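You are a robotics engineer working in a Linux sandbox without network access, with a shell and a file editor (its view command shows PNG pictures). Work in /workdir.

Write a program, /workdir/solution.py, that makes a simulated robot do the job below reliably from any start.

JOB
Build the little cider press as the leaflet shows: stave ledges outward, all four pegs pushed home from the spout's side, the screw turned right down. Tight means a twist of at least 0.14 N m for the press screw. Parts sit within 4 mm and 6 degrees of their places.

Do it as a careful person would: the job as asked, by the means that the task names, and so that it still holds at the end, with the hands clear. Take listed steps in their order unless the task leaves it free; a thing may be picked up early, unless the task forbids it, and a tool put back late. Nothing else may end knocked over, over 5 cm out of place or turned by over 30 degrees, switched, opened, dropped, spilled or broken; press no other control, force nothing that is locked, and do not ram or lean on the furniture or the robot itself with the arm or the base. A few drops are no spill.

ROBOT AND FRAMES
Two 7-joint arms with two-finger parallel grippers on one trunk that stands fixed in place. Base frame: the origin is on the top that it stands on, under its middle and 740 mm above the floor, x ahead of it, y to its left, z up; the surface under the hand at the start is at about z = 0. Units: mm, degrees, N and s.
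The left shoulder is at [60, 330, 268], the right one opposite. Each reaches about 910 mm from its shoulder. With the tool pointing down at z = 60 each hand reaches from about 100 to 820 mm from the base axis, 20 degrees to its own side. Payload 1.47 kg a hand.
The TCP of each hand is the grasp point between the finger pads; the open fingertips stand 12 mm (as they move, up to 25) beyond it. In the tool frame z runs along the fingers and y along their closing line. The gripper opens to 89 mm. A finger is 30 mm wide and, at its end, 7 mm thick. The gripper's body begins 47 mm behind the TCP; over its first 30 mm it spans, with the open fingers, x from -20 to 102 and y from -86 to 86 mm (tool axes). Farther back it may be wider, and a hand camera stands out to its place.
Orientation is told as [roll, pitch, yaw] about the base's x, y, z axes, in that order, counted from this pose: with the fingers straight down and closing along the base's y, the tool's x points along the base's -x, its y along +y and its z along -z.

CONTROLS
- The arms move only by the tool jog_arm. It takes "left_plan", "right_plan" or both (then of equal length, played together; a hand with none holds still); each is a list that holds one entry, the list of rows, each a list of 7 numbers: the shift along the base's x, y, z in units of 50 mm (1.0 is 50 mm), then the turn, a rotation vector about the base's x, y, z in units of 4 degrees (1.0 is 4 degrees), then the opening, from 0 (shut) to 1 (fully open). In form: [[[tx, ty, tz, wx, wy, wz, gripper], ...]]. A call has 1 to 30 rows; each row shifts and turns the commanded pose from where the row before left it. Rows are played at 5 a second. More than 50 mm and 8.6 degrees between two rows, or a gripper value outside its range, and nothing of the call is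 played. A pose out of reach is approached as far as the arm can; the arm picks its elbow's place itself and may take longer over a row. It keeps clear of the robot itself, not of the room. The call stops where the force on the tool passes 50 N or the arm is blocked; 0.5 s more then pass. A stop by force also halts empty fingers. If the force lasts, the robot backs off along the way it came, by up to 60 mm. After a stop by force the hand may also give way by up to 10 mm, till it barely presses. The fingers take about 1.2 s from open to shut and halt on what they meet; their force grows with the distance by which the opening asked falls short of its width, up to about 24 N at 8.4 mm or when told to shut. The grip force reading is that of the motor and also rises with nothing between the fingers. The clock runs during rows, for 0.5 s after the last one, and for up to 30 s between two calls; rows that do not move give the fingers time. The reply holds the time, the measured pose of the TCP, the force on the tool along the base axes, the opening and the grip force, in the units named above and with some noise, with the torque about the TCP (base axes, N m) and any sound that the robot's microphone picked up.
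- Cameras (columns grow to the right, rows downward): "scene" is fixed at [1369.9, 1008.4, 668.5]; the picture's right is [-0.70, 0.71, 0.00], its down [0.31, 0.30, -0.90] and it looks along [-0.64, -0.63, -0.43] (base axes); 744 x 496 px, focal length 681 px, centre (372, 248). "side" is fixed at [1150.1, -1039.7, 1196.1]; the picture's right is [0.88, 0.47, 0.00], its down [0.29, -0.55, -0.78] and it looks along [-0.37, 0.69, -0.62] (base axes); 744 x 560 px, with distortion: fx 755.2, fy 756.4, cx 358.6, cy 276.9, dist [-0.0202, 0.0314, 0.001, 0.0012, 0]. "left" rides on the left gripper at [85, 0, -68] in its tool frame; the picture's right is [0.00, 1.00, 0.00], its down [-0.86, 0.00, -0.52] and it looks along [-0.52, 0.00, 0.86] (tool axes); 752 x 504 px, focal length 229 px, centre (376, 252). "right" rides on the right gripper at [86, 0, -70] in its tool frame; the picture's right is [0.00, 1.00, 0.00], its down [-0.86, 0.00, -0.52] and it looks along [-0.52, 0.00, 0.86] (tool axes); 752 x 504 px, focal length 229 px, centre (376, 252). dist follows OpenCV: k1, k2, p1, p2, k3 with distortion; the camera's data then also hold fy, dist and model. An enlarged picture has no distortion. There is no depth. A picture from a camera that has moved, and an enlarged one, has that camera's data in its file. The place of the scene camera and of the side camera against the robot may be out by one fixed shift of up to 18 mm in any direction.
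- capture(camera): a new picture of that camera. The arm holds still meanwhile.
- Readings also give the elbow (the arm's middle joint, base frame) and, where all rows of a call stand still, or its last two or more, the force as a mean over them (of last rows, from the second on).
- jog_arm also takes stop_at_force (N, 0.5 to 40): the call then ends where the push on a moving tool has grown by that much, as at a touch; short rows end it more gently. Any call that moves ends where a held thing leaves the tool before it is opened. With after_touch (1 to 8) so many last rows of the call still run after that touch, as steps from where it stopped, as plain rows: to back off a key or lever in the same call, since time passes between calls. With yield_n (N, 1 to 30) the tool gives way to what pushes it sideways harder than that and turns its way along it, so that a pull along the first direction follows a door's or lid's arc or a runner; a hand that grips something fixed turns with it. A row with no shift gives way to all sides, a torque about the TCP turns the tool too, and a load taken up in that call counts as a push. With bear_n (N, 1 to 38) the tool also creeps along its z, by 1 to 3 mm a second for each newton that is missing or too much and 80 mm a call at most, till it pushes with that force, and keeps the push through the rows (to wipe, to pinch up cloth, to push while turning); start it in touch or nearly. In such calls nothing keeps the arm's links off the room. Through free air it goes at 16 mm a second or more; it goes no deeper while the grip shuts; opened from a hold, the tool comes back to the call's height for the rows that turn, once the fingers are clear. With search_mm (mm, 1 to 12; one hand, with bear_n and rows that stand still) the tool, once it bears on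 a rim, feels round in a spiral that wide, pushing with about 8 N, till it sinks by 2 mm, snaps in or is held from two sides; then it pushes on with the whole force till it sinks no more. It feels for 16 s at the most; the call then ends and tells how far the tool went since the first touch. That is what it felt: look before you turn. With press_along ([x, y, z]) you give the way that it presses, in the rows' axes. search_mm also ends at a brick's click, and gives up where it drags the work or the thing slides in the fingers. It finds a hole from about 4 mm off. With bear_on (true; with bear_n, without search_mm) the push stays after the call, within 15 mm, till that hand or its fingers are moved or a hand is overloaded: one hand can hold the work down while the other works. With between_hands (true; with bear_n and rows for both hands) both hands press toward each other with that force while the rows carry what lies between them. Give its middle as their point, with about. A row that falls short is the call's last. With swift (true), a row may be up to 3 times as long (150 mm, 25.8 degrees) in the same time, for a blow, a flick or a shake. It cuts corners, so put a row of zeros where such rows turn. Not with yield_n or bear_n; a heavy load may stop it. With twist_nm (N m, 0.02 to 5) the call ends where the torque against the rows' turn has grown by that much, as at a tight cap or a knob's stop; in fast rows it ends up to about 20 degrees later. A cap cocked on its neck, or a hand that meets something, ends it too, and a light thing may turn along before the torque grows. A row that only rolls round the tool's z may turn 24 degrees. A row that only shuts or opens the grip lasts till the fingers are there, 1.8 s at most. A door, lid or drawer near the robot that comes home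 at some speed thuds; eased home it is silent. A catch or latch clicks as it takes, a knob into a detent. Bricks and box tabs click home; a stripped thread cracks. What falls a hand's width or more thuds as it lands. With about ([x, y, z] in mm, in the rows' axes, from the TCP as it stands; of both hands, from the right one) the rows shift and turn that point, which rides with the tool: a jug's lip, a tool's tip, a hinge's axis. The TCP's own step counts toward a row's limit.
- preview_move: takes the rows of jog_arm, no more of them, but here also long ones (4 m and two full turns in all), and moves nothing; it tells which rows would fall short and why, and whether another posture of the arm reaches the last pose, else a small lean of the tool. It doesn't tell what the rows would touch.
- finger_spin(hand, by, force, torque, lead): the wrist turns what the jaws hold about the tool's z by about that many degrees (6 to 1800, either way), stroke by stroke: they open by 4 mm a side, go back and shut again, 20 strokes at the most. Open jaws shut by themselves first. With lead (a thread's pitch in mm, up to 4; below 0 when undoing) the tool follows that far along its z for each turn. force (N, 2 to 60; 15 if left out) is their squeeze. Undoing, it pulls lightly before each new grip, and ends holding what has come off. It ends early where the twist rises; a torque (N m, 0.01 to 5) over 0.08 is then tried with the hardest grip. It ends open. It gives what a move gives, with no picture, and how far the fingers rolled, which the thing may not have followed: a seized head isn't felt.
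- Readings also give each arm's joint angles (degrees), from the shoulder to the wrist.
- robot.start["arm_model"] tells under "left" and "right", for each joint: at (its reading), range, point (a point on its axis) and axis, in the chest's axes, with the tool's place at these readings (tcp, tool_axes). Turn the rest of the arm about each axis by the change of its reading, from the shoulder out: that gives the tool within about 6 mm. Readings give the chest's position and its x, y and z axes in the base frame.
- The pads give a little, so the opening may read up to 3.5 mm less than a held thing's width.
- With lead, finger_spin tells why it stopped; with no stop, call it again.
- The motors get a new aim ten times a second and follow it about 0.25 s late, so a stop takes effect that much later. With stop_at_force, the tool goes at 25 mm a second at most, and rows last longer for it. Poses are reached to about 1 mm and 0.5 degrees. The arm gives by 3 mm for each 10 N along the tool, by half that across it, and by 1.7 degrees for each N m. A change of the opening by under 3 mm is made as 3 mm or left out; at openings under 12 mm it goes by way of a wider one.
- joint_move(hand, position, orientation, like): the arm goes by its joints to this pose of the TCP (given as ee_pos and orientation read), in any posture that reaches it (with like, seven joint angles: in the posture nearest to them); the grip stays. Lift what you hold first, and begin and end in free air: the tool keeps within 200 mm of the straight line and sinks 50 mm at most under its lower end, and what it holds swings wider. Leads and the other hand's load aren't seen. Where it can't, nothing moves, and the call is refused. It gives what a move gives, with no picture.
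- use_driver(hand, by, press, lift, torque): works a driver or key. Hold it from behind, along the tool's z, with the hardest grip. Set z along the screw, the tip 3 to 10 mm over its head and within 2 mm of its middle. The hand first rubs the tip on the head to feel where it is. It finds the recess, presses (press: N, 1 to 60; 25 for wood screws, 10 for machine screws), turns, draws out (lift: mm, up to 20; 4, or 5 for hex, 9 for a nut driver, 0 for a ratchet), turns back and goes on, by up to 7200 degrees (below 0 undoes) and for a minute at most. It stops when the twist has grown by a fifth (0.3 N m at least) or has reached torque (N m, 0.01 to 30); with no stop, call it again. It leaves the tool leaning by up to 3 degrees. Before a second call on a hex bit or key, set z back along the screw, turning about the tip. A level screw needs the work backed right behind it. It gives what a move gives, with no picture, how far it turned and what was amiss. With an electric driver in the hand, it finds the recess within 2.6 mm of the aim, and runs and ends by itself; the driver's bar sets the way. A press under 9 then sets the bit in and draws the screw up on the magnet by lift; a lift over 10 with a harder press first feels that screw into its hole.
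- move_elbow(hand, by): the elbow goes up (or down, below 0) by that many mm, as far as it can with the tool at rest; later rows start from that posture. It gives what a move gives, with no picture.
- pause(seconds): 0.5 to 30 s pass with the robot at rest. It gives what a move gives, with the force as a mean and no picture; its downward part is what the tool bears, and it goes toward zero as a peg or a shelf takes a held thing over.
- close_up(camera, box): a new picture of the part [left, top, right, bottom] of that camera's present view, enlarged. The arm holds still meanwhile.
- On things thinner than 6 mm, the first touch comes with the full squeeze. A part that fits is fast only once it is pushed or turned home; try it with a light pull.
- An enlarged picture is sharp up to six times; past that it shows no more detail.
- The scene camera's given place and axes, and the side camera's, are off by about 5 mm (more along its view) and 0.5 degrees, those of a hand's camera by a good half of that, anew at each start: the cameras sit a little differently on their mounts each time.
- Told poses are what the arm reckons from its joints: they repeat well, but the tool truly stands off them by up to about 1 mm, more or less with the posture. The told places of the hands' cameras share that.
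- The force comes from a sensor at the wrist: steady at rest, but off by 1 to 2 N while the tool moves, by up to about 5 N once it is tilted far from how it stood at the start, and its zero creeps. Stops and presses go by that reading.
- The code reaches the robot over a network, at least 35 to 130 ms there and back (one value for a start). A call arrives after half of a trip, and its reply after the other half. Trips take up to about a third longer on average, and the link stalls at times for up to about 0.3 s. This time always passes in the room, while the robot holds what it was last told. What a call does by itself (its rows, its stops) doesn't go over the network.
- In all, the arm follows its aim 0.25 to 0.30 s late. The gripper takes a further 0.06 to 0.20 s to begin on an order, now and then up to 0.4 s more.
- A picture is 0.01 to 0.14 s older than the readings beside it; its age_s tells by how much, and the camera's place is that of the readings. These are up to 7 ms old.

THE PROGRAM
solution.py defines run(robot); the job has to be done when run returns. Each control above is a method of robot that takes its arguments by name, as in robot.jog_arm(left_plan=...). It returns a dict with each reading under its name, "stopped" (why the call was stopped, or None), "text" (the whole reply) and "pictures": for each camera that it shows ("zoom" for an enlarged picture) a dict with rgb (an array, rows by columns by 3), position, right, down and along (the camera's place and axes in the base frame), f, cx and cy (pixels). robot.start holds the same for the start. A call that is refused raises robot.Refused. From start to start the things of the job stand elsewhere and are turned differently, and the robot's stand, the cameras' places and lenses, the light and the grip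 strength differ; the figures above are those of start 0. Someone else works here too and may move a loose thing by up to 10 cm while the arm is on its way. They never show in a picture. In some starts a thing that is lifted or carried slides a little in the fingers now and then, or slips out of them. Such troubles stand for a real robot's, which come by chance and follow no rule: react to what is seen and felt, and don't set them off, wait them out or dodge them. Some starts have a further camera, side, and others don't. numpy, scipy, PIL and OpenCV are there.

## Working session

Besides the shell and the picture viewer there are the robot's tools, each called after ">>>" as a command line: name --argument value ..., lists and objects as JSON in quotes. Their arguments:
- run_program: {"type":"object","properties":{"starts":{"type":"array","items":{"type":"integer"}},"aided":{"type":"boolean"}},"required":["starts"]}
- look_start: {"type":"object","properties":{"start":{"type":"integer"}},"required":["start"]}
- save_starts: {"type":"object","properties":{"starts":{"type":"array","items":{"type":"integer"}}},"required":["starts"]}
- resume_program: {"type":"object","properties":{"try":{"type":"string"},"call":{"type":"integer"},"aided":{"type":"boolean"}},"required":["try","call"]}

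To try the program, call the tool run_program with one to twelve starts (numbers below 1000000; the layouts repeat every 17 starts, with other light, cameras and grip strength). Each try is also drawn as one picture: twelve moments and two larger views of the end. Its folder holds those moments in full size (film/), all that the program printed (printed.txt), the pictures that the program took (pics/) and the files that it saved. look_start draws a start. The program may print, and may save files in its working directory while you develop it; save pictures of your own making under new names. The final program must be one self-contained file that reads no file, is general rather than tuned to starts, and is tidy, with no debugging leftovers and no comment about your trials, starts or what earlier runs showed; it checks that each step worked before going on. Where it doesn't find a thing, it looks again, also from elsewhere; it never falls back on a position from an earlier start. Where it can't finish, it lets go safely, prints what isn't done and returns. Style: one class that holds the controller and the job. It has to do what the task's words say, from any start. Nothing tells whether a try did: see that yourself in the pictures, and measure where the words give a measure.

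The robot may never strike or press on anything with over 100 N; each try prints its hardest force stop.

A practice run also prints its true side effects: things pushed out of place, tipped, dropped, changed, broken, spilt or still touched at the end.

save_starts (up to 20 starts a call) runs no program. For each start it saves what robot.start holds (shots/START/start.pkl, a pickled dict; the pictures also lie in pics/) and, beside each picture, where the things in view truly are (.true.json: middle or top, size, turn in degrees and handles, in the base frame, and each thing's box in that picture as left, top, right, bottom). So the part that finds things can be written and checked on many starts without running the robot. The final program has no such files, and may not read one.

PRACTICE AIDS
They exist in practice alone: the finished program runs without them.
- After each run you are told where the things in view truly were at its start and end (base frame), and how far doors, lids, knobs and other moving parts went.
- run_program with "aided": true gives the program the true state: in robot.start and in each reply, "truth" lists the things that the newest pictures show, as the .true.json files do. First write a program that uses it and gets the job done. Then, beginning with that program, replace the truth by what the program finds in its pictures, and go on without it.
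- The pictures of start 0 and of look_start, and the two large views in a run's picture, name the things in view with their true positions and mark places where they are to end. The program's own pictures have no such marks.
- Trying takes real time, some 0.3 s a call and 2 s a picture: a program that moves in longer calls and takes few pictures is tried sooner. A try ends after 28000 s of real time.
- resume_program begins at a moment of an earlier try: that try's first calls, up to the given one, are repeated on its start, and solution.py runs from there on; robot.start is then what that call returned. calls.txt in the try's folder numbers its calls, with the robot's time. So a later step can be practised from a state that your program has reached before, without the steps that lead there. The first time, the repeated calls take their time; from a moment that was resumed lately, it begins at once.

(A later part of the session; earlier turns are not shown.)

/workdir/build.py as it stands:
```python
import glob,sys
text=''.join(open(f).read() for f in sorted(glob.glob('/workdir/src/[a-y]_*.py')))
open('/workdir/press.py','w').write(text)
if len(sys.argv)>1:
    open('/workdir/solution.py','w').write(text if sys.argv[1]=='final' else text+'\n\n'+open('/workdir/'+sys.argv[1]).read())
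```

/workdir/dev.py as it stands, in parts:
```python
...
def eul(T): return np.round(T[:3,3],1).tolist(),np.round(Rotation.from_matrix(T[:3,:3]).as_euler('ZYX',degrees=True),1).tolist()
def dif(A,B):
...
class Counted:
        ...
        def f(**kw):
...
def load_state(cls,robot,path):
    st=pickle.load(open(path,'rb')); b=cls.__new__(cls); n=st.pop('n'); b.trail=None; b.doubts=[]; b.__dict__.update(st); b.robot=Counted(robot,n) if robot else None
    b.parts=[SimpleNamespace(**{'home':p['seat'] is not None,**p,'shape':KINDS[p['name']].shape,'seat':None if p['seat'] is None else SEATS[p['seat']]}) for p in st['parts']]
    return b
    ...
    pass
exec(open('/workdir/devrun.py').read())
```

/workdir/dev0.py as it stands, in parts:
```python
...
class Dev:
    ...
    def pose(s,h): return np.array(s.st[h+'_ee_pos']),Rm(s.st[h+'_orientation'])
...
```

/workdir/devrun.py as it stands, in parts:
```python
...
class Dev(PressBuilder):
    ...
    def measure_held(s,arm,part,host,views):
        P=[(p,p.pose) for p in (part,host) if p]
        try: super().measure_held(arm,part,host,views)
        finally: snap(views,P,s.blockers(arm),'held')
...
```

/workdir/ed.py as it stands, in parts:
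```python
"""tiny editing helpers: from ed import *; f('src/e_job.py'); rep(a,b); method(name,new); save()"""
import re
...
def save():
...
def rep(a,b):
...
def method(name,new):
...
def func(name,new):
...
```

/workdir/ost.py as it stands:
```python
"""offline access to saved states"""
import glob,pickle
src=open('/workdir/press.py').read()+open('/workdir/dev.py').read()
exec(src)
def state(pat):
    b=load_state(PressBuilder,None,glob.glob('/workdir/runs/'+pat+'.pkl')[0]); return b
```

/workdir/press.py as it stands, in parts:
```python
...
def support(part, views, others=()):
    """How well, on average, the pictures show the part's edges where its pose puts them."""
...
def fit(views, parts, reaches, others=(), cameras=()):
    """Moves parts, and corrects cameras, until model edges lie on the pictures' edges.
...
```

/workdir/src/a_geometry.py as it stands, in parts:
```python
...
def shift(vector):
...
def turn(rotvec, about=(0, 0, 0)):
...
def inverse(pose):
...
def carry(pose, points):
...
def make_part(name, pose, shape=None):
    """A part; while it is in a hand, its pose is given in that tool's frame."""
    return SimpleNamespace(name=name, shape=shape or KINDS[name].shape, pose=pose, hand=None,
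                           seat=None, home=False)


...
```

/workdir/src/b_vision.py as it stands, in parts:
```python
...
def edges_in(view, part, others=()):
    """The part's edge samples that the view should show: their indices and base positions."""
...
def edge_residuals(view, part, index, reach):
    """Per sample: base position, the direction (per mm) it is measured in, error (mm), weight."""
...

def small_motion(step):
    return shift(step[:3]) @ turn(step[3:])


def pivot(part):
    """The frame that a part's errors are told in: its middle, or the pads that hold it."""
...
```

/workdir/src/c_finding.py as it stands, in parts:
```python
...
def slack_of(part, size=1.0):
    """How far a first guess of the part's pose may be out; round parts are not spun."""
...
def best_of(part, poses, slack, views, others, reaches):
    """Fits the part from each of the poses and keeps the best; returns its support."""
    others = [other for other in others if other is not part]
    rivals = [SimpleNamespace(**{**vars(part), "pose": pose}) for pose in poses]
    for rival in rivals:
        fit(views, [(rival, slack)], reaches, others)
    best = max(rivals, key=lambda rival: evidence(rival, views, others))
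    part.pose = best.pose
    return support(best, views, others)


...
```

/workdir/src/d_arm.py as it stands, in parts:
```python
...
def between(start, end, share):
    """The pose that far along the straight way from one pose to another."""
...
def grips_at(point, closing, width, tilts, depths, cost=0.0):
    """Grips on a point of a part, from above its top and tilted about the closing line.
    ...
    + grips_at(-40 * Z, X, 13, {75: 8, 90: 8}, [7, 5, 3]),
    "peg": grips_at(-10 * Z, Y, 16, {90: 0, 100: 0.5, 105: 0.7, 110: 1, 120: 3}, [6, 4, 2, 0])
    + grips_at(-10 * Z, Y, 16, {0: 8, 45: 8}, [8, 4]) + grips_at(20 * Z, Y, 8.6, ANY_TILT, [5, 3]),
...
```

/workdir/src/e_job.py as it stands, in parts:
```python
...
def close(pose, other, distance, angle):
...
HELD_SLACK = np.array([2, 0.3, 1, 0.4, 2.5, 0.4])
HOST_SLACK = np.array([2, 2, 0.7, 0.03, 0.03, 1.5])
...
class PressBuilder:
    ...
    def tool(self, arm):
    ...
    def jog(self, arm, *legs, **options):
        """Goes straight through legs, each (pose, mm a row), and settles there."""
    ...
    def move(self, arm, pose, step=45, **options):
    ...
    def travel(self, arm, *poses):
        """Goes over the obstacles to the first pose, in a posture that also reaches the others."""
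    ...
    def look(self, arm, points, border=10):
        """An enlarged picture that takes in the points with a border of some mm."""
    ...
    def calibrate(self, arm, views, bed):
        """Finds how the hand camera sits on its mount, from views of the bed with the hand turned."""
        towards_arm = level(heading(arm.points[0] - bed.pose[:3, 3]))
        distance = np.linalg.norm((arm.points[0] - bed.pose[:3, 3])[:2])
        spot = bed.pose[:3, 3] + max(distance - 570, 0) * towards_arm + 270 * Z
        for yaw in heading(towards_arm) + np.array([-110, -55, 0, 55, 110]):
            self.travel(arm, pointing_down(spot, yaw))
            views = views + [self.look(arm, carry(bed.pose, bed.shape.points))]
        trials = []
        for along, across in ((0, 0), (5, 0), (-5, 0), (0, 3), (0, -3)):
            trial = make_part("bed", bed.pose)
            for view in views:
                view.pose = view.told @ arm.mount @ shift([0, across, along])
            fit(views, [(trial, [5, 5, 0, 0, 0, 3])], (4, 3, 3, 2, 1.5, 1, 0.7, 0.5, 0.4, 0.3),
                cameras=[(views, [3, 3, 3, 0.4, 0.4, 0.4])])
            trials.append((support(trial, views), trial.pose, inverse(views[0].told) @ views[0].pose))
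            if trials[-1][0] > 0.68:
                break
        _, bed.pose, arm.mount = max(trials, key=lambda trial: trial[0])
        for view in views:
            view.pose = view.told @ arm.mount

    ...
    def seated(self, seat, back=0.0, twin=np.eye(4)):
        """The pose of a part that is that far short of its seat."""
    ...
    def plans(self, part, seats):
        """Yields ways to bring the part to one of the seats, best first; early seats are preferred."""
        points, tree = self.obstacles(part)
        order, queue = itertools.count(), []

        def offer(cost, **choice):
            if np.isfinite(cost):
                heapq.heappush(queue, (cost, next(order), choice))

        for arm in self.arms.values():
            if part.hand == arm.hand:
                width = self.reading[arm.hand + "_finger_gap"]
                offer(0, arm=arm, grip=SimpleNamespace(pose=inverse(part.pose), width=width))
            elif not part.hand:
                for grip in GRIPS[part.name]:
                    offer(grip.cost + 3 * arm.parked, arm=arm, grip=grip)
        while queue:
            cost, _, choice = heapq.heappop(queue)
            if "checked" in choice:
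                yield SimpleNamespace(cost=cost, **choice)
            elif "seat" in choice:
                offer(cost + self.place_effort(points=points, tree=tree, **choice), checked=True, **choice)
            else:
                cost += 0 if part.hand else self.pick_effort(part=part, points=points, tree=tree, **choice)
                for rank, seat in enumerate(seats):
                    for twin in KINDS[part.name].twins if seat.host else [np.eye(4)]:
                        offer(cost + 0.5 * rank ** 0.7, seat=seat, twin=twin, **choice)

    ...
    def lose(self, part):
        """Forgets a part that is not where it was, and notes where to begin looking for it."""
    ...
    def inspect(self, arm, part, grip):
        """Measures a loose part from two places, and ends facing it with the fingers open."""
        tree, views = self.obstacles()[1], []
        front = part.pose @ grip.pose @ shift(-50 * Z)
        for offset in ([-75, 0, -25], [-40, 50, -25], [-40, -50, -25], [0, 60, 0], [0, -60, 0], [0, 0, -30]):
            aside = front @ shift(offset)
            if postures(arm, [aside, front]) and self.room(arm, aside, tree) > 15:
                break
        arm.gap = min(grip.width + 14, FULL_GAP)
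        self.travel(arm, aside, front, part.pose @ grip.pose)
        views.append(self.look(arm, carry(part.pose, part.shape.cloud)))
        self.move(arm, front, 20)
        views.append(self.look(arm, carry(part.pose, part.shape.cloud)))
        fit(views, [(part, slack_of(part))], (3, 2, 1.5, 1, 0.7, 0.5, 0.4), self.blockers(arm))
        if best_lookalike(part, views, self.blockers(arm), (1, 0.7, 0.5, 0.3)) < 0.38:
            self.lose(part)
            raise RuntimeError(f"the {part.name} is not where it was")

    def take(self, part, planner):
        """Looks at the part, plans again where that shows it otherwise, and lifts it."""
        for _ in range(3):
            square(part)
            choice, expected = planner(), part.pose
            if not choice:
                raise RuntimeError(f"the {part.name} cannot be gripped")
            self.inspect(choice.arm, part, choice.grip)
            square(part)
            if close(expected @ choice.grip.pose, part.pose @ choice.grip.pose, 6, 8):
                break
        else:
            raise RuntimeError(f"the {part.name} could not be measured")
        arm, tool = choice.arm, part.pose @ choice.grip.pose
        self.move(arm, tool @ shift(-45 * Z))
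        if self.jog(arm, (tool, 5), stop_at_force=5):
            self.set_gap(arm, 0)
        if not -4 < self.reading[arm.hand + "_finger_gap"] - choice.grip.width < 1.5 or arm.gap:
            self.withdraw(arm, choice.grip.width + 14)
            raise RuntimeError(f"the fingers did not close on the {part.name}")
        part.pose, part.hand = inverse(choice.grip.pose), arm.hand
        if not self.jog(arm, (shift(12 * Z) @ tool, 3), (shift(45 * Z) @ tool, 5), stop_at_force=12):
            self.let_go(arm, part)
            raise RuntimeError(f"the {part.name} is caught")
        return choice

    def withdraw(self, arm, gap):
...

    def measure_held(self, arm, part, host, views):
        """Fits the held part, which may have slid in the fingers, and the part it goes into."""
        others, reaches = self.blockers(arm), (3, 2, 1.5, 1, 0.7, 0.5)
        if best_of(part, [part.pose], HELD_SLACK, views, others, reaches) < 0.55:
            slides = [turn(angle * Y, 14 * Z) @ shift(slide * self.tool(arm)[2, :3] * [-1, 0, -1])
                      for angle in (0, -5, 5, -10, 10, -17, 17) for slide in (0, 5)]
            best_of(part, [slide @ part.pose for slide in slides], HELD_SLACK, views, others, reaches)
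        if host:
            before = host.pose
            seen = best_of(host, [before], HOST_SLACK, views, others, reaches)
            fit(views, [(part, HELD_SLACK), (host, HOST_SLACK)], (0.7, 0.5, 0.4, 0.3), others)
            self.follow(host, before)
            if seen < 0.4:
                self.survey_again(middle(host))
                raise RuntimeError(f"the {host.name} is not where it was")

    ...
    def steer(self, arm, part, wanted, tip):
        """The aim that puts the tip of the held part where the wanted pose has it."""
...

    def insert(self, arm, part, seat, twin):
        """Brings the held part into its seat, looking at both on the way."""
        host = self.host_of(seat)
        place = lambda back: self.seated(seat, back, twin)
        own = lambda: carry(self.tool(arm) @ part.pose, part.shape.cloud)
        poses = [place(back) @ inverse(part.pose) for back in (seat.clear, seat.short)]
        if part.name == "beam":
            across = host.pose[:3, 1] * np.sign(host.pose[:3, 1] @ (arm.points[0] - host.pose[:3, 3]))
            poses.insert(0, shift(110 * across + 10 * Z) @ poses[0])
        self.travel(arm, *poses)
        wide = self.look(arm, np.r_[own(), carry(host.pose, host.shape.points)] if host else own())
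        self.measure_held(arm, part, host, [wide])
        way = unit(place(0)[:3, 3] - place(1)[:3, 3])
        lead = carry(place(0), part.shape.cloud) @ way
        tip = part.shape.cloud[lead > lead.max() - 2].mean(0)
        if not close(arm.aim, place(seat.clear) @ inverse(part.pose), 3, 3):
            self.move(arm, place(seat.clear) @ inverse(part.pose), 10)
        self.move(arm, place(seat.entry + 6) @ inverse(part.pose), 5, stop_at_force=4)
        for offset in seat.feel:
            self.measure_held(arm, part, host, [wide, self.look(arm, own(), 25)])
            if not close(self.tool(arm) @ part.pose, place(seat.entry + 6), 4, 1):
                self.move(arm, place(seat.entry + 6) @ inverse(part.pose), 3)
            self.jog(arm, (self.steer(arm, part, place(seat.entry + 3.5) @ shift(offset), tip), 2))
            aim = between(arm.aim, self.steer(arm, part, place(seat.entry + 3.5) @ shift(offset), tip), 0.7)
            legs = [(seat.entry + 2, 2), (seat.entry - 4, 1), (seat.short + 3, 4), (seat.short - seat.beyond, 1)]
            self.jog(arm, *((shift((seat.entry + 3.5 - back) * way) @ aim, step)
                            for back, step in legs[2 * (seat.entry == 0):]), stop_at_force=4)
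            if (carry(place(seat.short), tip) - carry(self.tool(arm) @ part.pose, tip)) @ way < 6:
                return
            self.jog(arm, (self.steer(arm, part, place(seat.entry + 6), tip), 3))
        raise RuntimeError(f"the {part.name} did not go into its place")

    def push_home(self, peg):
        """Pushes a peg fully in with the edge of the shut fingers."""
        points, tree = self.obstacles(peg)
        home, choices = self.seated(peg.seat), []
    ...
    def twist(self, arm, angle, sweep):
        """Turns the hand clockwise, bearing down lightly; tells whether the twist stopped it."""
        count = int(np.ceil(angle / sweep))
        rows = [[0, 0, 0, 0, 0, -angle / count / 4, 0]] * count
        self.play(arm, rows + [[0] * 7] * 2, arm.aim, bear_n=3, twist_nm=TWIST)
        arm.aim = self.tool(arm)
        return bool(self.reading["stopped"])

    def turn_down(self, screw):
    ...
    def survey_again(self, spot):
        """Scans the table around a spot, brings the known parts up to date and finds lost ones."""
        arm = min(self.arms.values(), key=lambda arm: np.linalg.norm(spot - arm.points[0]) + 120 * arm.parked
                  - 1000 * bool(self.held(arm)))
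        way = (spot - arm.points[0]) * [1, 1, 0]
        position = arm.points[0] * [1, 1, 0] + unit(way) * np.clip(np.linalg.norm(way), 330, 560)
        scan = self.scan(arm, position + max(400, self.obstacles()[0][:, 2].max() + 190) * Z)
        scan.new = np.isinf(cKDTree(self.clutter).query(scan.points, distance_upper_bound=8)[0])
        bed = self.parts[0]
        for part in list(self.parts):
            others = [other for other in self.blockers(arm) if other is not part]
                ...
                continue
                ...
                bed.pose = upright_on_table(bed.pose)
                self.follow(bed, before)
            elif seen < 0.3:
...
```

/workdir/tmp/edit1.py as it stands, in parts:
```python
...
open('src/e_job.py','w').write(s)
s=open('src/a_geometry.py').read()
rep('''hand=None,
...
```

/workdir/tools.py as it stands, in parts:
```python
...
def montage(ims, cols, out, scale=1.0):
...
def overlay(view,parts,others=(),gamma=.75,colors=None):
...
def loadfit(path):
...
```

```bash
cd /workdir && ./lg 021 443 486 150 | grep -v joint | head -60; ls runs/021*/ | grep fit | head -12 | tr '\n' ' '
```

```text
443 l 759.3 [455.8,645.6,82.3] [-11.2,-1.4,-7.9] F [-0.64,-0.77,-4.1] T [0.11,-0.07,0.06] g 48.0 
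# put beam left cost 0.0 [16]
444 l 761.7 [456.1,645.5,239.8] [-11.2,-1.4,-7.9] F [-0.72,-0.78,-3.56] T [-0.01,-0.05,0.06] g 48.0 
446 l 767.2 [364.5,168.0,285.5] [0.1,0.3,100.8] F [-0.32,-0.87,-4.06] T [0.12,-0.07,0.03] g 48.0 
# fit held beam [ 0.39 -0.03 -0.36 0.13 0.02 -0.16] s0.53 bed [ 0.01 0.13 0.07 -0. 0. -0.76] s0.56
448 l 771.2 [472.6,188.3,276.2] [-0.1,-0.1,100.2] F [-0.52,-0.88,-4.24] T [0.16,-0.04,0.03] g 48.0 
449 l 773.0 [472.4,188.4,260.2] [-0.1,-0.1,100.2] F [-0.5,-0.58,-3.88] T [0.06,-0.09,0.03] g 48.0 
# fit held beam [-0.02 0.06 0.07 0.1 -0.08 0.03] s0.54 bed [-0.01 0.35 0.65 -0. 0. -0.05] s0.55
451 l 775.2 [472.5,188.4,259.3] [-0.1,-0.1,100.2] F [-0.57,-0.63,-4.4] T [0.07,-0.07,0.03] g 48.0 
452 l 778.2 [472.5,188.2,246.8] [-0.2,0.4,100.2] F [-0.8,0.3,-2.6] T [0.01,-0.08,0.02] g 48.0 ["row 12: F
453 l 780.3 [471.7,187.9,260.9] [0.0,0.0,100.2] F [-0.58,-0.88,-4.2] T [0.11,-0.06,0.03] g 48.0 
# fit held beam [-0.48 0.07 -0.02 -0.2 3.61 -0.07] s0.51 bed [ 0.09 -0.14 -0.06 -0. 0. -0.24] s0.54
455 l 782.4 [472.0,186.5,260.9] [0.1,-4.1,99.8] F [-0.76,-0.57,-4.24] T [0.08,-0.08,0.02] g 48.0 
456 l 783.8 [472.7,188.4,258.4] [0.1,-4.1,99.8] F [-0.7,-0.64,-4.29] T [0.08,-0.14,0.01] g 48.0 
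457 l 786.2 [472.7,189.0,252.8] [0.1,-3.6,99.8] F [-0.5,-0.9,-3.2] T [0.02,-0.03,0.03] g 48.0 ["row 9: F
458 l 787.8 [472.0,186.4,261.6] [0.3,-4.1,99.8] F [-0.27,-0.75,-4.17] T [0.11,0.01,0.02] g 48.0 
# fit held beam [-0.05 0. 0.23 -0.04 0.19 -0.01] s0.49 bed [ 0. -0.03 -0.05 -0. 0. 0.12] s0.55
460 l 790.2 [473.2,185.1,257.8] [0.3,-4.1,99.8] F [0.07,-0.65,-4.01] T [0.1,0.02,0.03] g 48.0 
461 l 792.7 [473.3,185.4,252.3] [0.3,-3.7,99.8] F [-0.6,0.0,-4.5] T [0.01,-0.05,0.04] g 48.0 ["row 9: F
462 l 794.3 [472.7,186.4,261.3] [0.2,-3.7,99.8] F [-0.28,-0.76,-4.35] T [0.12,0.0,0.03] g 48.0 
# fit held beam [ 0.04 -0.32 0.44 -0.26 0.13 -0.37] s0.45 bed [-0.02 0.02 -0.02 -0. 0. 0.07] s0.53
464 l 796.9 [470.3,186.4,258.2] [0.2,-3.7,99.8] F [-0.36,-0.89,-4.2] T [0.1,0.01,0.03] g 48.0 
465 l 799.5 [470.9,187.0,246.5] [0.2,-3.3,99.7] F [-0.7,-0.7,-2.8] T [0.16,-0.11,-0.01] g 48.0 ["row 10: F
466 l 801.5 [471.7,188.3,256.7] [0.2,-3.8,99.9] F [-0.87,2.34,-10.97] T [-0.05,-0.01,0.06] g 48.0 
# fit held beam [-1.19 -0.54 0.73 -0.32 4.97 -0.71] s0.41 bed [-0.02 0.07 0.09 -0. 0. 0.06] s0.52
468 l 803.7 [471.7,185.3,257.2] [0.3,-9.3,101.5] F [-0.44,2.01,-9.91] T [-0.01,-0.08,-0.05] g 48.0 
469 l 805.1 [474.0,185.8,257.8] [0.2,-9.3,101.5] F [-0.94,1.53,-8.75] T [-0.07,-0.2,-0.04] g 48.0 
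470 l 809.9 [475.0,185.0,226.4] [0.3,-9.6,101.3] F [0.2,-1.0,-0.5] T [0.29,-0.09,-0.1] g 48.0 ["row 21: F
471 l 811.5 [474.2,184.4,226.3] [0.3,-9.6,101.3] F [-0.28,-0.74,-0.51] T [0.11,-0.02,0.02] g 56.9 
472 l 813.5 [476.0,176.7,275.5] [0.3,-9.6,101.3] F [-0.33,-0.65,-0.65] T [0.11,-0.02,0.02] g 56.9 
# fit sits beam [ 0.62 2.73 -1.03 0.19 0.75 -0.01] s0.46
# sits True off [ 0. 0. 0. 0. 0. -0.]
#state 473 ['peg']
# inspect peg ([600.0,437.7,23.2],[0.3,89.9,180.0]) left grip ([-19.1,-0.0,-10.0],[0.0,90.0,0.0]) 16
474 l 816.1 [476.0,176.9,300.5] [0.3,-9.6,101.8] F [-0.36,-0.9,-0.43] T [0.14,-0.04,0.01] g 29.5 
476 l 822.3 [534.5,437.2,117.0] [-0.1,0.2,-179.7] F [-0.56,-1.05,-0.68] T [0.15,-0.04,0.04] g 29.5 
478 l 824.2 [610.1,437.8,92.1] [-0.1,0.2,-179.7] F [-0.3,-0.8,-0.6] T [0.14,-0.04,0.03] g 29.5 
# fit inspect peg [0.24 0.03 1.29 0.28 0.41 0. ] s0.73
480 l 825.6 [608.1,438.0,87.1] [-0.1,0.4,180.0] F [-0.13,-0.92,-0.65] T [0.07,-0.03,0.04] g 29.5 
481 l 828.7 [608.5,437.3,41.4] [-0.1,0.4,180.0] F [-0.15,-0.51,-0.86] T [0.08,-0.03,0.04] g 29.5 
482 l 830.5 [608.6,437.4,41.6] [-0.2,0.4,180.0] F [-0.29,-0.54,-0.56] T [0.13,-0.05,0.08] g 18.0 
483 l 831.9 [608.6,437.4,41.6] [-0.2,0.4,180.0] F [-0.34,-0.68,-0.73] T [0.11,-0.04,0.04] g 29.5 
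484 l 833.9 [608.4,437.5,92.0] [-0.2,0.4,180.0] F [-0.53,-0.99,-0.75] T [0.14,-0.03,0.03] g 29.5 
# EXC the fingers did not close on the peg
#state 484 ['peg']
# inspect peg ([598.8,437.6,23.0],[-0.0,89.5,180.0]) left grip ([-19.1,-0.0,-10.0],[0.0,90.0,0.0]) 16
486 l 836.6 [532.7,437.9,116.5] [-0.1,0.7,180.0] F [-0.42,-1.08,-0.49] T [0.15,-0.02,0.03] g 29.5 
fit0439_inspect.pkl fit0447_held.pkl fit0450_held.pkl fit0454_held.pkl fit0459_held.pkl fit0463_held.pkl fit0467_held.pkl fit0473_sits.pkl fit0479_inspect.pkl fit0489_inspect.pkl fit0499_inspect.pkl fit0509_inspect.pkl 
```

```bash
cd /workdir && ./p build.py; cat > tmp/t2.py <<'EOF'
from tools import *
from press import *
V,P,O=loadfit('021*/fit0450_*')
ims=[overlay(v,P+[o for o in O if o.name=='upright'],O) for v in V]
a=cv2.resize(ims[0][130:330,150:450],None,fx=2.5,fy=2.5,interpolation=cv2.INTER_CUBIC)
V2,P2,O2=loadfit('021*/fit0473_*')
montage(ims+[a,overlay(V2[0],P2,O2)],2,'tmp/m1.png',.9)
EOF
./p tmp/t2.py
```

```text
(no output)
```

View /workdir/tmp/m1.png

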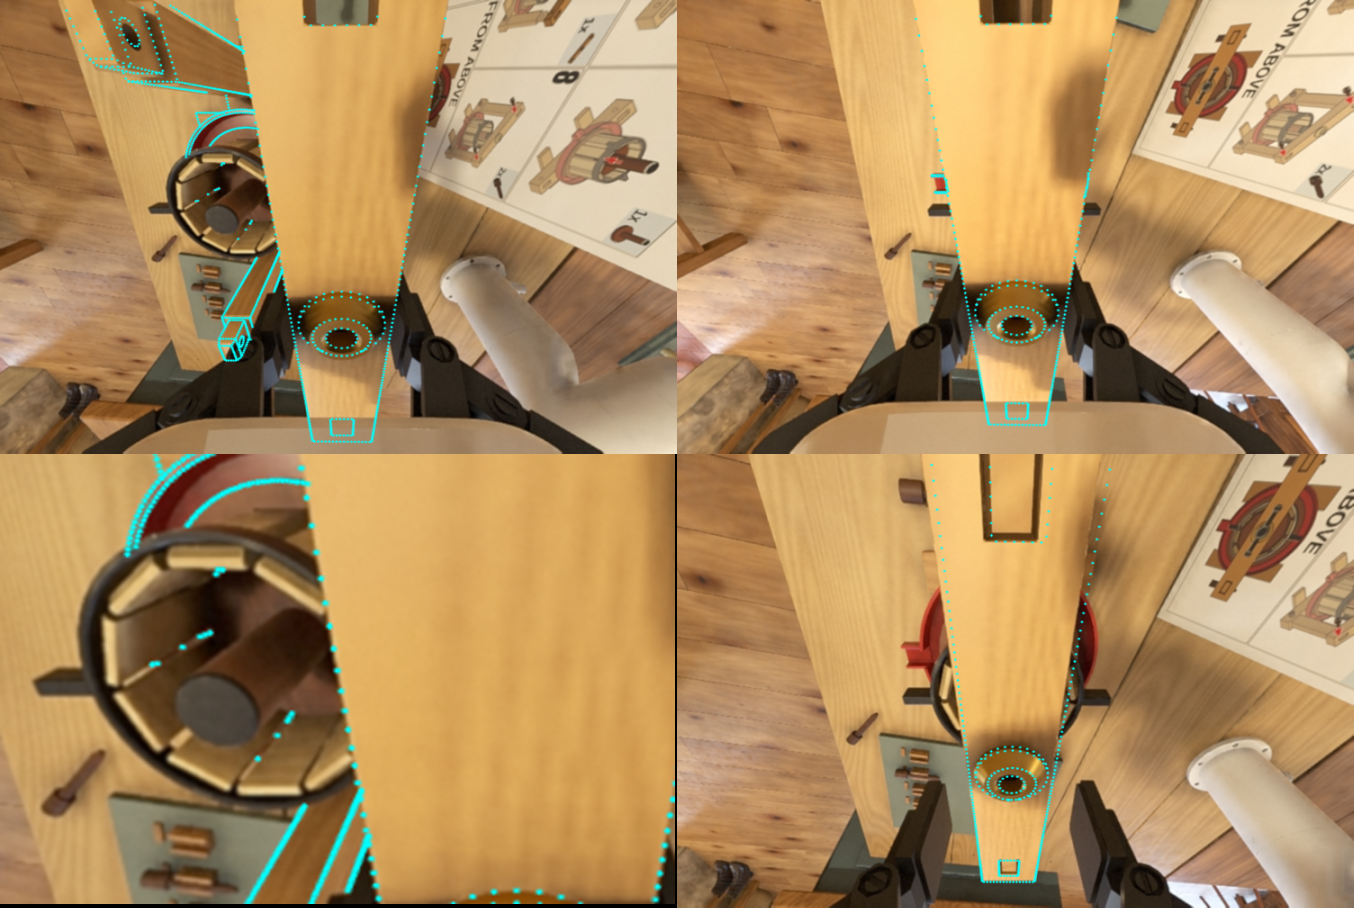

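```bash
cd /workdir && cat > tmp/t2.py <<'EOF'
from tools import *
from press import *
from ost import eul,dif
V,P,O=loadfit('021*/fit0447_*')
bed=P[1]; print('bed before',eul(bed.before),'after',eul(bed.pose))
for u in O:
    if u.name=='upright':
        a=u.pose; fit(V,[(u,[2,2,.1,.05,.05,1])],(3,2,1.5,1,.7,.5,.4),O+P); print(eul(a),eul(u.pose),dif(a,u.pose),support(u,V,O+P))
V,P,O=loadfit('021*/fit0473_*')
u=P[0];a=u.pose; print(eul(u.before)); fit(V,[(u,[3,3,.1,.05,.05,2])],(5,3,2,1.5,1,.7,.5,.4),O); print(eul(a),eul(u.pose),dif(a,u.pose),support(u,V,O))
for n in ('0390','0392','0418','0420'):
    V,P,O=loadfit('020*/fit%s_*'%n); print(eul(P[1].pose))
for n in ('0349','0351','0369','0371'):
    V,P,O=loadfit('018*/fit%s_*'%n); print(eul(P[1].pose))
EOF
./p tmp/t2.py
```

```text
bed before ([472.5, 188.7, 1.0], [100.8, -0.0, 0.0]) after ([472.4, 188.7, 1.1], [100.1, -0.0, 0.0])
([492.4, 72.0, 25.2], [99.8, -0.2, 0.2]) ([492.6, 73.5, 25.2], [100.2, -0.1, 0.2]) [ 1.44 -0.47 -0.01 -0.    0.01  0.36] 0.5533972703204738
([451.3, 304.6, 24.7], [99.6, -0.1, 0.2]) ([449.2, 302.6, 24.7], [100.6, -0.1, 0.2]) [-1.62  2.35 -0.02 -0.   -0.    0.99] 0.52030032555159
([474.9, 188.5, 198.7], [100.0, -0.8, -0.2])
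([472.1, 188.6, 197.7], [100.0, -0.0, 0.0]) ([473.4, 188.0, 197.6], [100.8, 0.0, 0.0]) [-0.87 -1.12 -0.07  0.    0.01  0.74] 0.6778310651530822
([473.6, 188.8, 1.2], [100.5, 0.0, -0.0])
([473.6, 188.7, 1.2], [100.5, 0.0, 0.0])
([472.6, 188.8, 1.0], [101.1, -0.0, 0.0])
([472.5, 188.7, 1.0], [100.8, -0.0, 0.0])
([473.2, 189.3, -0.3], [100.6, -0.0, -0.0])
([473.3, 189.4, -0.1], [100.6, 0.0, -0.0])
([472.8, 188.4, 0.0], [100.5, 0.0, -0.0])
([472.8, 188.5, 0.1], [100.5, -0.0, -0.0])
```

```bash
cd /workdir && cat > tmp/t2.py <<'EOF'
from tools import *
from press import *
V,P,O=loadfit('021*/fit0479_*')
ims=[overlay(v,P,O,.6) for v in V]
montage(ims,2,'tmp/m1.png',.9)
EOF
./p tmp/t2.py
```

```text
(no output)
```

View /workdir/tmp/m1.png

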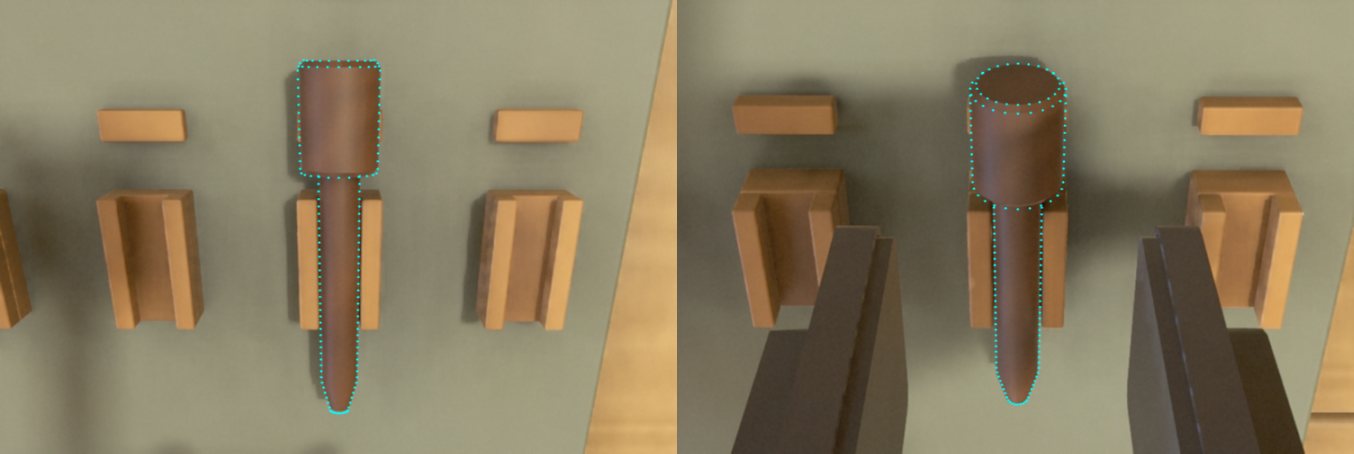

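```bash
cd /workdir && cat > tmp/edit2.py <<'EOF'
from ed import *
f('src/a_geometry.py')
rep("seat=None, home=False)","seat=None, home=False, misses=[])")
f('src/d_arm.py')
rep("grips_at(-10 * Z, Y, 16, {90","grips_at(-15.5 * Z, Y, 16, {90")
f('src/b_vision.py')
func('fit','''
def fit(views, groups, reaches, others=(), cameras=()):
    """Moves parts, and corrects cameras, until model edges lie on the pictures' edges.

    groups lists (parts, slack) and cameras lists (views, slack); the members of one entry share
    one correction. A slack gives the expected error in own axes: three shifts, three turns.
    """
    slack = np.maximum(np.array([s for _, s in [*groups, *cameras]], float).ravel(), 1e-4)
    moved = np.zeros(len(slack))
    members = [(g, part) for g, (parts, _) in enumerate(groups) for part in parts]
    blockers = [part for _, part in members] + list(others)
    shown = {}
    for round_, reach in enumerate(reaches):
        jacobians, errors, weights = [], [], []
        pivots = [pivot(parts[0]) for parts, _ in groups]
        for k, (view, (g, part)) in enumerate(itertools.product(views, members)):
            if round_ % 3 == 0:
                shown[k] = edges_in(view, part, blockers)[0]
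            if not len(shown[k]):
                continue
            points, gradients, error, weight = edge_residuals(view, part, shown[k], reach)
            jacobian = np.zeros((len(points), len(slack)))
            frames = [(g, view.tools[part.hand] @ pivots[g] if part.hand else pivots[g], 1)]
            frames += [(len(groups) + c, view.pose, -1) for c, (shared, _) in enumerate(cameras)
                       if any(view is member for member in shared)]
            for column, frame, sign in frames:
                turning = np.radians(np.cross(points - frame[:3, 3], gradients))
                jacobian[:, 6 * column:6 * column + 6] = sign * np.c_[gradients @ frame[:3, :3],
                                                                      turning @ frame[:3, :3]]
            jacobians.append(jacobian)
            errors.append(error)
            weights.append(weight)
        if not jacobians:
            return
        jacobian, error, weight = (np.concatenate(x) for x in (jacobians, errors, weights))
        step = np.zeros(len(slack))
        for _ in range(5):
            robust = weight / (0.3 + reach) ** 2 / (1 + ((error - jacobian @ step) / (0.6 * reach)) ** 2)
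            step = np.linalg.solve(jacobian.T @ (jacobian * robust[:, None]) + np.diag(slack ** -2),
                                   jacobian.T @ (robust * error) - moved / slack ** 2)
        moved += step
        motions = [shift(own[:3]) @ turn(own[3:]) for own in step.reshape(-1, 6)]
        for g, part in members:
            part.pose = pivots[g] @ motions[g] @ inverse(pivots[g]) @ part.pose
        for (shared, _), motion in zip(cameras, motions[len(groups):]):
            for view in shared:
                view.pose = view.pose @ motion
''')
func('small_motion','')
f('src/c_finding.py')
rep("fit(views, [(rival, slack)]","fit(views, [([rival], slack)]")
rep("fit(views, [(part, slack_of(part))]","fit(views, [([part], slack_of(part))]")
f('src/e_job.py')
rep("fit(views, [(trial, [5,","fit(views, [([trial], [5,")
rep("fit(views, [(part, slack_of(part))]","fit(views, [([part], slack_of(part))]")
method('measure_held','''
    def measure_held(self, arm, part, guides, views):
        """Fits the held part, which may have slid in the fingers, and the parts it goes into."""
        others, reaches = self.blockers(arm), (3, 2, 1.5, 1, 0.7, 0.5)
        if best_of(part, [part.pose], HELD_SLACK, views, others, reaches) < 0.55:
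            slides = [turn(angle * Y, 14 * Z) @ shift(slide * self.tool(arm)[2, :3] * [-1, 0, -1])
                      for angle in (0, -5, 5, -10, 10, -17, 17) for slide in (0, 5)]
            best_of(part, [slide @ part.pose for slide in slides], HELD_SLACK, views, others, reaches)
        if guides:
            before = guides[0].pose
            fit(views, [(guides, HOST_SLACK)], reaches, others)
            fit(views, [([part], HELD_SLACK), (guides, HOST_SLACK)], (0.7, 0.5, 0.4, 0.3), others)
            self.follow(guides, before)
            if min(support(guide, views, others) for guide in guides) < 0.4:
                self.survey_again(self.parts[0].pose[:3, 3])
                raise RuntimeError(f"the {guides[0].name} is not where it was")
''')
method('follow','''
    def follow(self, measured, before):
        """Moves the parts built so far along with those of them that were measured anew."""
        motion = measured[0].pose @ inverse(before)
        for part in self.parts:
            if (part.seat or part.name == "bed") and not any(part is other for other in measured):
                part.pose = motion @ part.pose
''')
rep("self.follow(bed, before)","self.follow([bed], before)")
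method('insert','''
    def insert(self, arm, part, seat, twin):
        """Brings the held part into its seat, looking at both on the way."""
        guides = [other for other in self.parts if other.name == ("upright" if part.name == "beam" else seat.host)]
        place = lambda back: self.seated(seat, back, twin)
        holding = lambda back: place(back) @ inverse(part.pose)
        own = lambda: self.look(arm, carry(self.tool(arm) @ part.pose, part.shape.cloud), 25)
        poses = [holding(seat.clear), holding(seat.short)]
        if part.name == "beam":
            across = place(0)[:3, 1] * np.sign(place(0)[:3, 1] @ (arm.points[0] - place(0)[:3, 3]))
            poses.insert(0, shift(110 * across + 10 * Z) @ poses[0])
        self.travel(arm, *poses)
        views = [self.look(arm, carry(guide.pose, guide.shape.points)) for guide in guides]
        self.measure_held(arm, part, guides, views + [own()])
        way = place(0)[:3, 3] - place(1)[:3, 3]
        lead = carry(place(0), part.shape.cloud) @ way
        tip = part.shape.cloud[lead > lead.max() - 2].mean(0)
        if not close(arm.aim, holding(seat.clear), 3, 3):
            self.move(arm, holding(seat.clear), 10)
        self.move(arm, holding(seat.entry + 6), 5, stop_at_force=4)
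        for offset in seat.feel:
            self.measure_held(arm, part, guides, views + [own()])
            if not close(self.tool(arm), holding(seat.entry + 6), 4, 1):
                self.move(arm, holding(seat.entry + 6), 3)
            poised = place(seat.entry + 3.5) @ shift(offset)
            self.jog(arm, (self.steer(arm, part, poised, tip), 2))
            aim = between(arm.aim, self.steer(arm, part, poised, tip), 0.7)
            legs = [(seat.entry + 2, 2), (seat.entry - 4, 1), (seat.short + 3, 4), (seat.short - seat.beyond, 1)]
            self.jog(arm, *((shift((seat.entry + 3.5 - back) * way) @ aim, step)
                            for back, step in legs[2 * (seat.entry == 0):]), stop_at_force=4)
            missing = (carry(place(seat.short), tip) - carry(self.tool(arm) @ part.pose, tip)) @ way
            if missing < 6 or not self.jog(arm, (self.steer(arm, part, place(seat.entry + 6), tip), 3), stop_at_force=9):
                return
        raise RuntimeError(f"the {part.name} did not go into its place")
''')
rep('''            self.withdraw(arm, choice.grip.width + 14)
''','''            self.withdraw(arm, choice.grip.width + 14)
            part.misses.append(choice.grip.pose)
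            if len(part.misses) > 3:
                self.lose(part)
''')
rep('''                    offer(grip.cost + 3 * arm.parked, arm=arm, grip=grip)
''','''                    missed = sum(close(grip.pose, miss, 5, 8) for miss in part.misses)
                    offer(grip.cost + 3 * arm.parked + 4 * missed, arm=arm, grip=grip)
''')
f('devrun.py')
rep("P=[(p,p.pose) for p in (part,host) if p]","P=[(p,p.pose) for p in (part,*host)]")
f('dev.py')
rep("{'home':p['seat'] is not None,","{'home':p['seat'] is not None,'misses':[],")
rep("    return b\n_fit","    for p in b.parts:\n        if p.seat and not p.seat.short: p.pose=b.seated(p.seat)\n    return b\n_fit")
save()
EOF
./p tmp/edit2.py; ./p build.py dev.py
```

```text
(no output)
```

>>> resume_program --try "020_start68" --call 434

```text
start 68: the program ran to its end; ended at 1364 s after 330 calls; force stops 0; side effects: none; picture: runs/022_start68/film.png
truly, at the start (base frame, mm): press bed middle [485.0, 190.0, 36.0], turned 101.0 degrees; basket stave middle [603.0, -235.0, 58.0], turned -2.0 degrees; basket stave middle [606.0, -185.0, 58.0], turned -2.0 degrees; basket stave middle [608.0, -135.0, 58.0], turned -2.0 degrees; basket stave middle [610.0, -85.0, 58.0], turned -2.0 degrees; basket stave middle [612.0, -35.0, 58.0], turned -2.0 degrees; basket stave middle [532.0, -232.0, 58.0], turned -2.0 degrees; basket stave middle [534.0, -182.0, 58.0], turned -2.0 degrees; basket stave middle [536.0, -132.0, 58.0], turned -2.0 degrees; basket stave middle [538.0, -82.0, 58.0], turned -2.0 degrees; basket stave middle [540.0, -32.0, 58.0], turned -2.0 degrees; iron hoop middle [426.0, -182.0, 18.0], turned 88.0 degrees; pressing plate middle [447.0, 497.0, 62.0], turned -97.0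 degrees; oak upright middle [292.0, 432.0, 101.0], turned 50.0 degrees; oak upright middle [327.0, 529.0, 101.0], turned 159.0 degrees; dark peg middle [666.0, 362.0, 6.0], turned -127.0 degrees
truly, at the end (base frame, mm): press bed middle [485.0, 190.0, 36.0], turned 101.0 degrees; basket stave middle [423.0, 195.0, 102.0], turned 173.0 degrees; basket stave middle [452.0, 142.0, 102.0], turned -115.0 degrees; basket stave middle [429.0, 164.0, 102.0], turned -151.0 degrees; basket stave middle [519.0, 213.0, 102.0], turned 29.0 degrees; basket stave middle [525.0, 182.0, 102.0], turned -7.0 degrees; basket stave middle [512.0, 153.0, 102.0], turned -43.0 degrees; basket stave middle [483.0, 138.0, 102.0], turned -79.0 degrees; basket stave middle [464.0, 239.0, 102.0], turned 101.0 degrees; basket stave middle [496.0, 235.0, 102.0], turned 65.0 degrees; basket stave middle [436.0, 224.0, 102.0], turned 137.0 degrees; iron hoop middle [475.0, 189.0, 142.0], turned 100.0 degrees; pressing plate middle [474.0, 189.0, 120.0], turned -67.0 degrees; oak upright middle [452.0, 304.0, 123.0], turned 100.0 degrees; oak upright middle [496.0, 72.0, 123.0], turned 101.0 degrees; dark peg middle [459.0, 307.0, 210.0], turned 94.0 degrees
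644 Setback: the screw is not in the nut.
655 Setback: the screw is caught.
666 Setback: the screw is caught.
677 Setback: the screw is caught.
688 Setback: the screw is caught.
699 Setback: the screw is caught.
710 Setback: the screw is caught.
721 Setback: the screw is caught.
732 Setback: the screw is caught.
742 Setback: the fingers did not close on the screw.
753 Setback: the screw is caught.
764 Setback: the screw is caught.
placed 19 real 347
```

```bash
cd /workdir && ./lg 022 434 548 130 | grep "^#\|row" | grep -v state | head -48; echo; ./lg 022 548 580 150 | head -50
```

```text
# fit inspect beam [-0.01 -0.28 0.34 -0.42 -0.07 -0.22] s0.72
# put beam left cost 0.0 [16]
# fit held beam [ 0.69 0.02 0.01 0.09 -0.1 -0.2 ] s0.57 upright [ 0.17 -0.18 -0.5 0.01 0.04 -0.06] s0.65 upright [ 0.17 -0.44 -0.6
# fit held beam [ 0.01 0.07 0.03 0.09 -0.08 0.03] s0.54 upright [ 0.01 0.1 0.1 0.01 0.02 -0.01] s0.63 upright [ 0.01 0.03 0.02 0.0
454 l 779.7 [473.4,188.7,225.7] [0.2,0.3,100.8] F [-0.3,-0.7,-2.9] T [0.01,-0.17,0.05] g 48.0 ["row 21: F
# fit sits beam [-0.09 0.37 -0.22 -0.35 -0.07 0.1 ] s0.66
# sits True off [0. 0. 0. 0. 0. 0.]
# inspect peg ([600.0,437.7,23.2],[0.3,89.9,180.0]) left grip ([-19.1,-0.0,-15.5],[0.0,90.0,0.0]) 16
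# fit inspect peg [0.17 0.03 1.43 0.32 0.36 0. ] s0.73
# put peg left cost 0.0 [17]
# fit held peg [ 1.12 0.02 -0.04 0.06 -0.35 0.01] s0.76 beam [-0.14 0.29 0.47 0. -0.01 -0.03] s0.55
# fit held peg [ 0.24 -0. 0.28 0. -0.12 0. ] s0.76 beam [-0.08 -0.11 0.03 0. -0. 0.02] s0.55
# fit sits peg [ 0.8 -0.81 0.06 -0.27 -1.15 0. ] s0.63
# sits True off [ 1.64 0.03 -18.69 -0.18 -1.49 -0.13]
# fit sits peg [ 0.44 0.27 -0.37 0.26 0.04 0. ] s0.63
# sits True off [ 0.44 0.27 -0.37 0.26 0.04 0. ]
# inspect peg ([675.7,375.8,7.3],[52.7,84.7,-180.0]) left grip ([-19.1,-0.0,-15.5],[0.0,90.0,0.0]) 16
# fit inspect peg [-1.37 -0.37 0.49 0.17 -0.26 0. ] s0.74
# put peg left cost 3.9 [18]
# fit held peg [ 1.04 0.01 0.01 0.06 -0.38 0.01] s0.75 beam [-0.3 0.88 -0.63 -0. 0. -0.02] s0.56
# fit held peg [ 0.39 0.01 0.41 0.02 -0.23 0. ] s0.75 beam [-0.04 0.11 -0.03 -0. 0. 0.04] s0.56
# fit sits peg [ 0.85 -0.07 -1.35 0.08 -1.21 -0. ] s0.64
# sits True off [ 1.12 0.03 -18.33 0.1 -1.39 -0.14]
# fit sits peg [ 0.26 0.36 -0.38 0.2 0.24 0. ] s0.61
# sits True off [ 0.26 0.36 -0.38 0.2 0.24 0. ]
# inspect screw ([420.5,-50.8,115.1],[-92.9,0.5,-0.2]) left grip ([-0.0,-0.0,5.0],[180.0,0.0,180.0]) 24
# fit inspect screw [ 0.97 0.35 -0.65 -0.21 0.02 0.49] s0.63
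# put screw left cost 0.0 [19]
# fit held screw [-1.51 0.04 0.38 0.04 -4. 0.04] s0.69 beam [ 0.5 -1.03 0.43 -0. -0.01 -0.1 ] s0.73
# fit held screw [-0.04 0.03 0.06 -0.02 -0.33 0.05] s0.68 beam [-0.06 0.1 -0.22 -0. 0. 0.05] s0.74
534 l 918.9 [472.9,190.4,345.2] [0.3,3.8,100.7] F [-0.2,-0.9,-2.8] T [0.14,-0.01,0.04] g 24.0 ["row 5: F
# fit held screw [ 0.03 -0.03 -0.1 0.01 0.04 -0.04] s0.69 beam [ 0.02 -0.09 0.04 -0. 0. -0.04] s0.75
538 l 927.1 [472.7,191.3,297.1] [0.0,4.2,100.7] F [-0.2,-1.4,-2.1] T [0.17,-0.1,0.03] g 24.0 ["row 23: F
# fit sits screw [-0.25 0.55 0.9 -0.51 -0.78 0.03] s0.64
# sits True off [ 0.14 0.13 16.84 -0.5 -0.92 0.14]
# fit sits screw [ 1.21 0.19 1.36 -0.35 1.21 -0.08] s0.61
# sits True off [ 1.33 0.33 18.22 -0.86 0.29 0.05]

548 l 949.0 [471.9,188.8,298.6] [-0.2,0.2,100.6] F [1.0,-3.3,3.3] T [0.19,0.02,0.06] g 24.0 
549 l 950.0 [472.4,188.7,298.6] [-0.1,0.2,100.6] F [0.86,-2.7,2.95] T [0.11,0.06,0.05] g 24.0 
550 l 952.1 [472.4,188.4,298.5] [-0.1,0.2,100.5] F [0.22,-0.76,-0.45] T [0.07,0.0,0.03] g 40.4 
551 l 954.1 [472.0,190.6,346.3] [-0.1,0.2,100.6] F [-0.41,-0.37,-0.63] T [0.04,-0.03,0.04] g 40.4 
552 joint l 958.5 [473.2,188.8,337.8] [-0.1,0.2,-79.4] F [-0.1,-0.6,-0.3] T [0.08,0.01,0.04] g 40.4 
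553 l 959.8 [473.2,188.7,337.8] [-0.1,0.2,-79.5] F [-0.14,-0.81,-0.41] T [0.08,-0.01,0.04] g 40.4 
# fit sits screw [-0.38 0.32 -2.12 -0.15 -0.58 0.13] s0.64
# sits True off [ -0.22 0.06 14.6 0.62 -1.33 179.98]
555 l 961.3 [473.2,189.1,331.2] [-0.1,0.2,-79.5] F [-0.42,-0.83,-0.73] T [0.15,-0.06,0.04] g 40.4 
556 l 963.7 [472.4,188.3,296.1] [-0.1,0.2,-79.5] F [-0.05,-0.52,-0.6] T [0.08,0.03,0.03] g 40.4 
557 l 965.5 [472.6,188.4,296.3] [-0.1,0.2,-79.5] F [0.23,-0.54,-0.54] T [0.09,-0.04,0.03] g 24.0 
558 l 972.2 [472.9,189.1,294.8] [-0.1,0.0,100.4] F [0.0,1.9,2.4] T [0.07,-0.02,0.06] g 24.0 
559 l 973.2 [473.0,189.6,294.7] [-0.1,-0.1,100.4] F [-0.26,1.76,3.48] T [0.11,0.06,0.04] g 24.0 
560 l 975.2 [472.8,189.7,294.7] [-0.1,0.0,100.4] F [0.08,-0.49,-0.2] T [0.11,0.02,0.03] g 40.4 
561 l 977.0 [472.9,189.0,343.8] [-0.1,0.0,100.4] F [-0.3,-0.64,-0.41] T [0.14,-0.01,0.03] g 40.4 
562 joint l 981.5 [472.8,188.7,334.9] [-0.2,-0.1,-79.3] F [0.1,-0.6,-0.7] T [0.08,0.05,0.03] g 40.4 
563 l 982.8 [472.8,188.7,334.9] [-0.2,-0.1,-79.4] F [0.06,-0.48,-0.57] T [0.06,0.07,0.03] g 40.4 
# fit sits screw [ 1.29 0.59 2.28 -0.26 1.32 0. ] s0.61
# sits True off [ 1.46 0.29 15.29 -1.16 0.54 -0.12]
565 l 984.2 [472.4,190.5,332.2] [-0.2,-0.1,-79.4] F [-0.43,-0.53,-0.51] T [0.04,-0.02,0.03] g 40.4 
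566 l 986.6 [472.4,190.5,297.0] [-0.2,-0.1,-79.4] F [-0.36,-0.51,-0.54] T [0.04,-0.04,0.03] g 40.4 
567 l 988.8 [472.5,190.5,297.1] [-0.1,-0.1,-79.4] F [-0.13,-0.54,-0.36] T [0.12,-0.08,0.04] g 24.0 
568 l 995.4 [472.3,189.4,296.0] [-0.1,0.2,100.6] F [0.6,-2.9,3.4] T [0.1,0.06,0.05] g 24.0 
569 l 996.4 [472.3,189.5,296.0] [-0.1,0.2,100.6] F [0.64,-2.82,3.42] T [0.08,0.07,0.04] g 24.0 
570 l 998.5 [472.3,189.0,295.9] [-0.1,0.2,100.6] F [0.0,-0.81,-0.12] T [0.06,0.03,0.04] g 40.4 
571 l 1000.5 [472.2,190.4,343.7] [0.0,-0.1,100.6] F [-0.18,-0.51,-0.17] T [0.05,0.0,0.03] g 40.4 
572 joint l 1004.9 [473.2,189.4,335.5] [-0.1,-0.2,-79.6] F [-0.3,-0.9,-0.6] T [0.12,-0.02,0.04] g 40.4 
573 l 1006.1 [473.2,189.5,335.5] [-0.1,-0.2,-79.7] F [-0.17,-0.78,-0.62] T [0.11,-0.01,0.04] g 40.4 
# fit sits screw [-0.26 -0.13 -1.3 0.33 -0.53 0.15] s0.62
# sits True off [ 0.84 0.01 12.89 -0.31 1.23 -179.97]
575 l 1007.6 [472.7,190.2,329.4] [-0.1,-0.2,-79.7] F [-0.05,-0.6,-0.52] T [0.07,0.02,0.03] g 40.4 
576 l 1010.1 [472.9,190.0,294.4] [-0.1,-0.2,-79.7] F [0.01,-0.62,-0.41] T [0.09,0.0,0.03] g 40.4 
577 l 1011.9 [472.9,190.0,294.5] [-0.1,-0.2,-79.7] F [0.21,-0.52,-0.31] T [0.08,0.01,0.03] g 24.0 
578 l 1018.5 [472.7,189.7,293.0] [-0.1,0.2,100.4] F [0.2,-3.1,3.8] T [0.1,0.1,0.06] g 24.0 
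579 l 1019.5 [472.8,189.3,292.9] [-0.1,0.2,100.4] F [0.21,-2.59,2.5] T [0.02,0.05,0.02] g 24.0 
580 l 1021.1 [472.3,190.0,292.2] [-0.1,0.2,100.4] F [-0.07,-0.87,-0.09] T [0.08,0.0,0.03] g 40.4 
```

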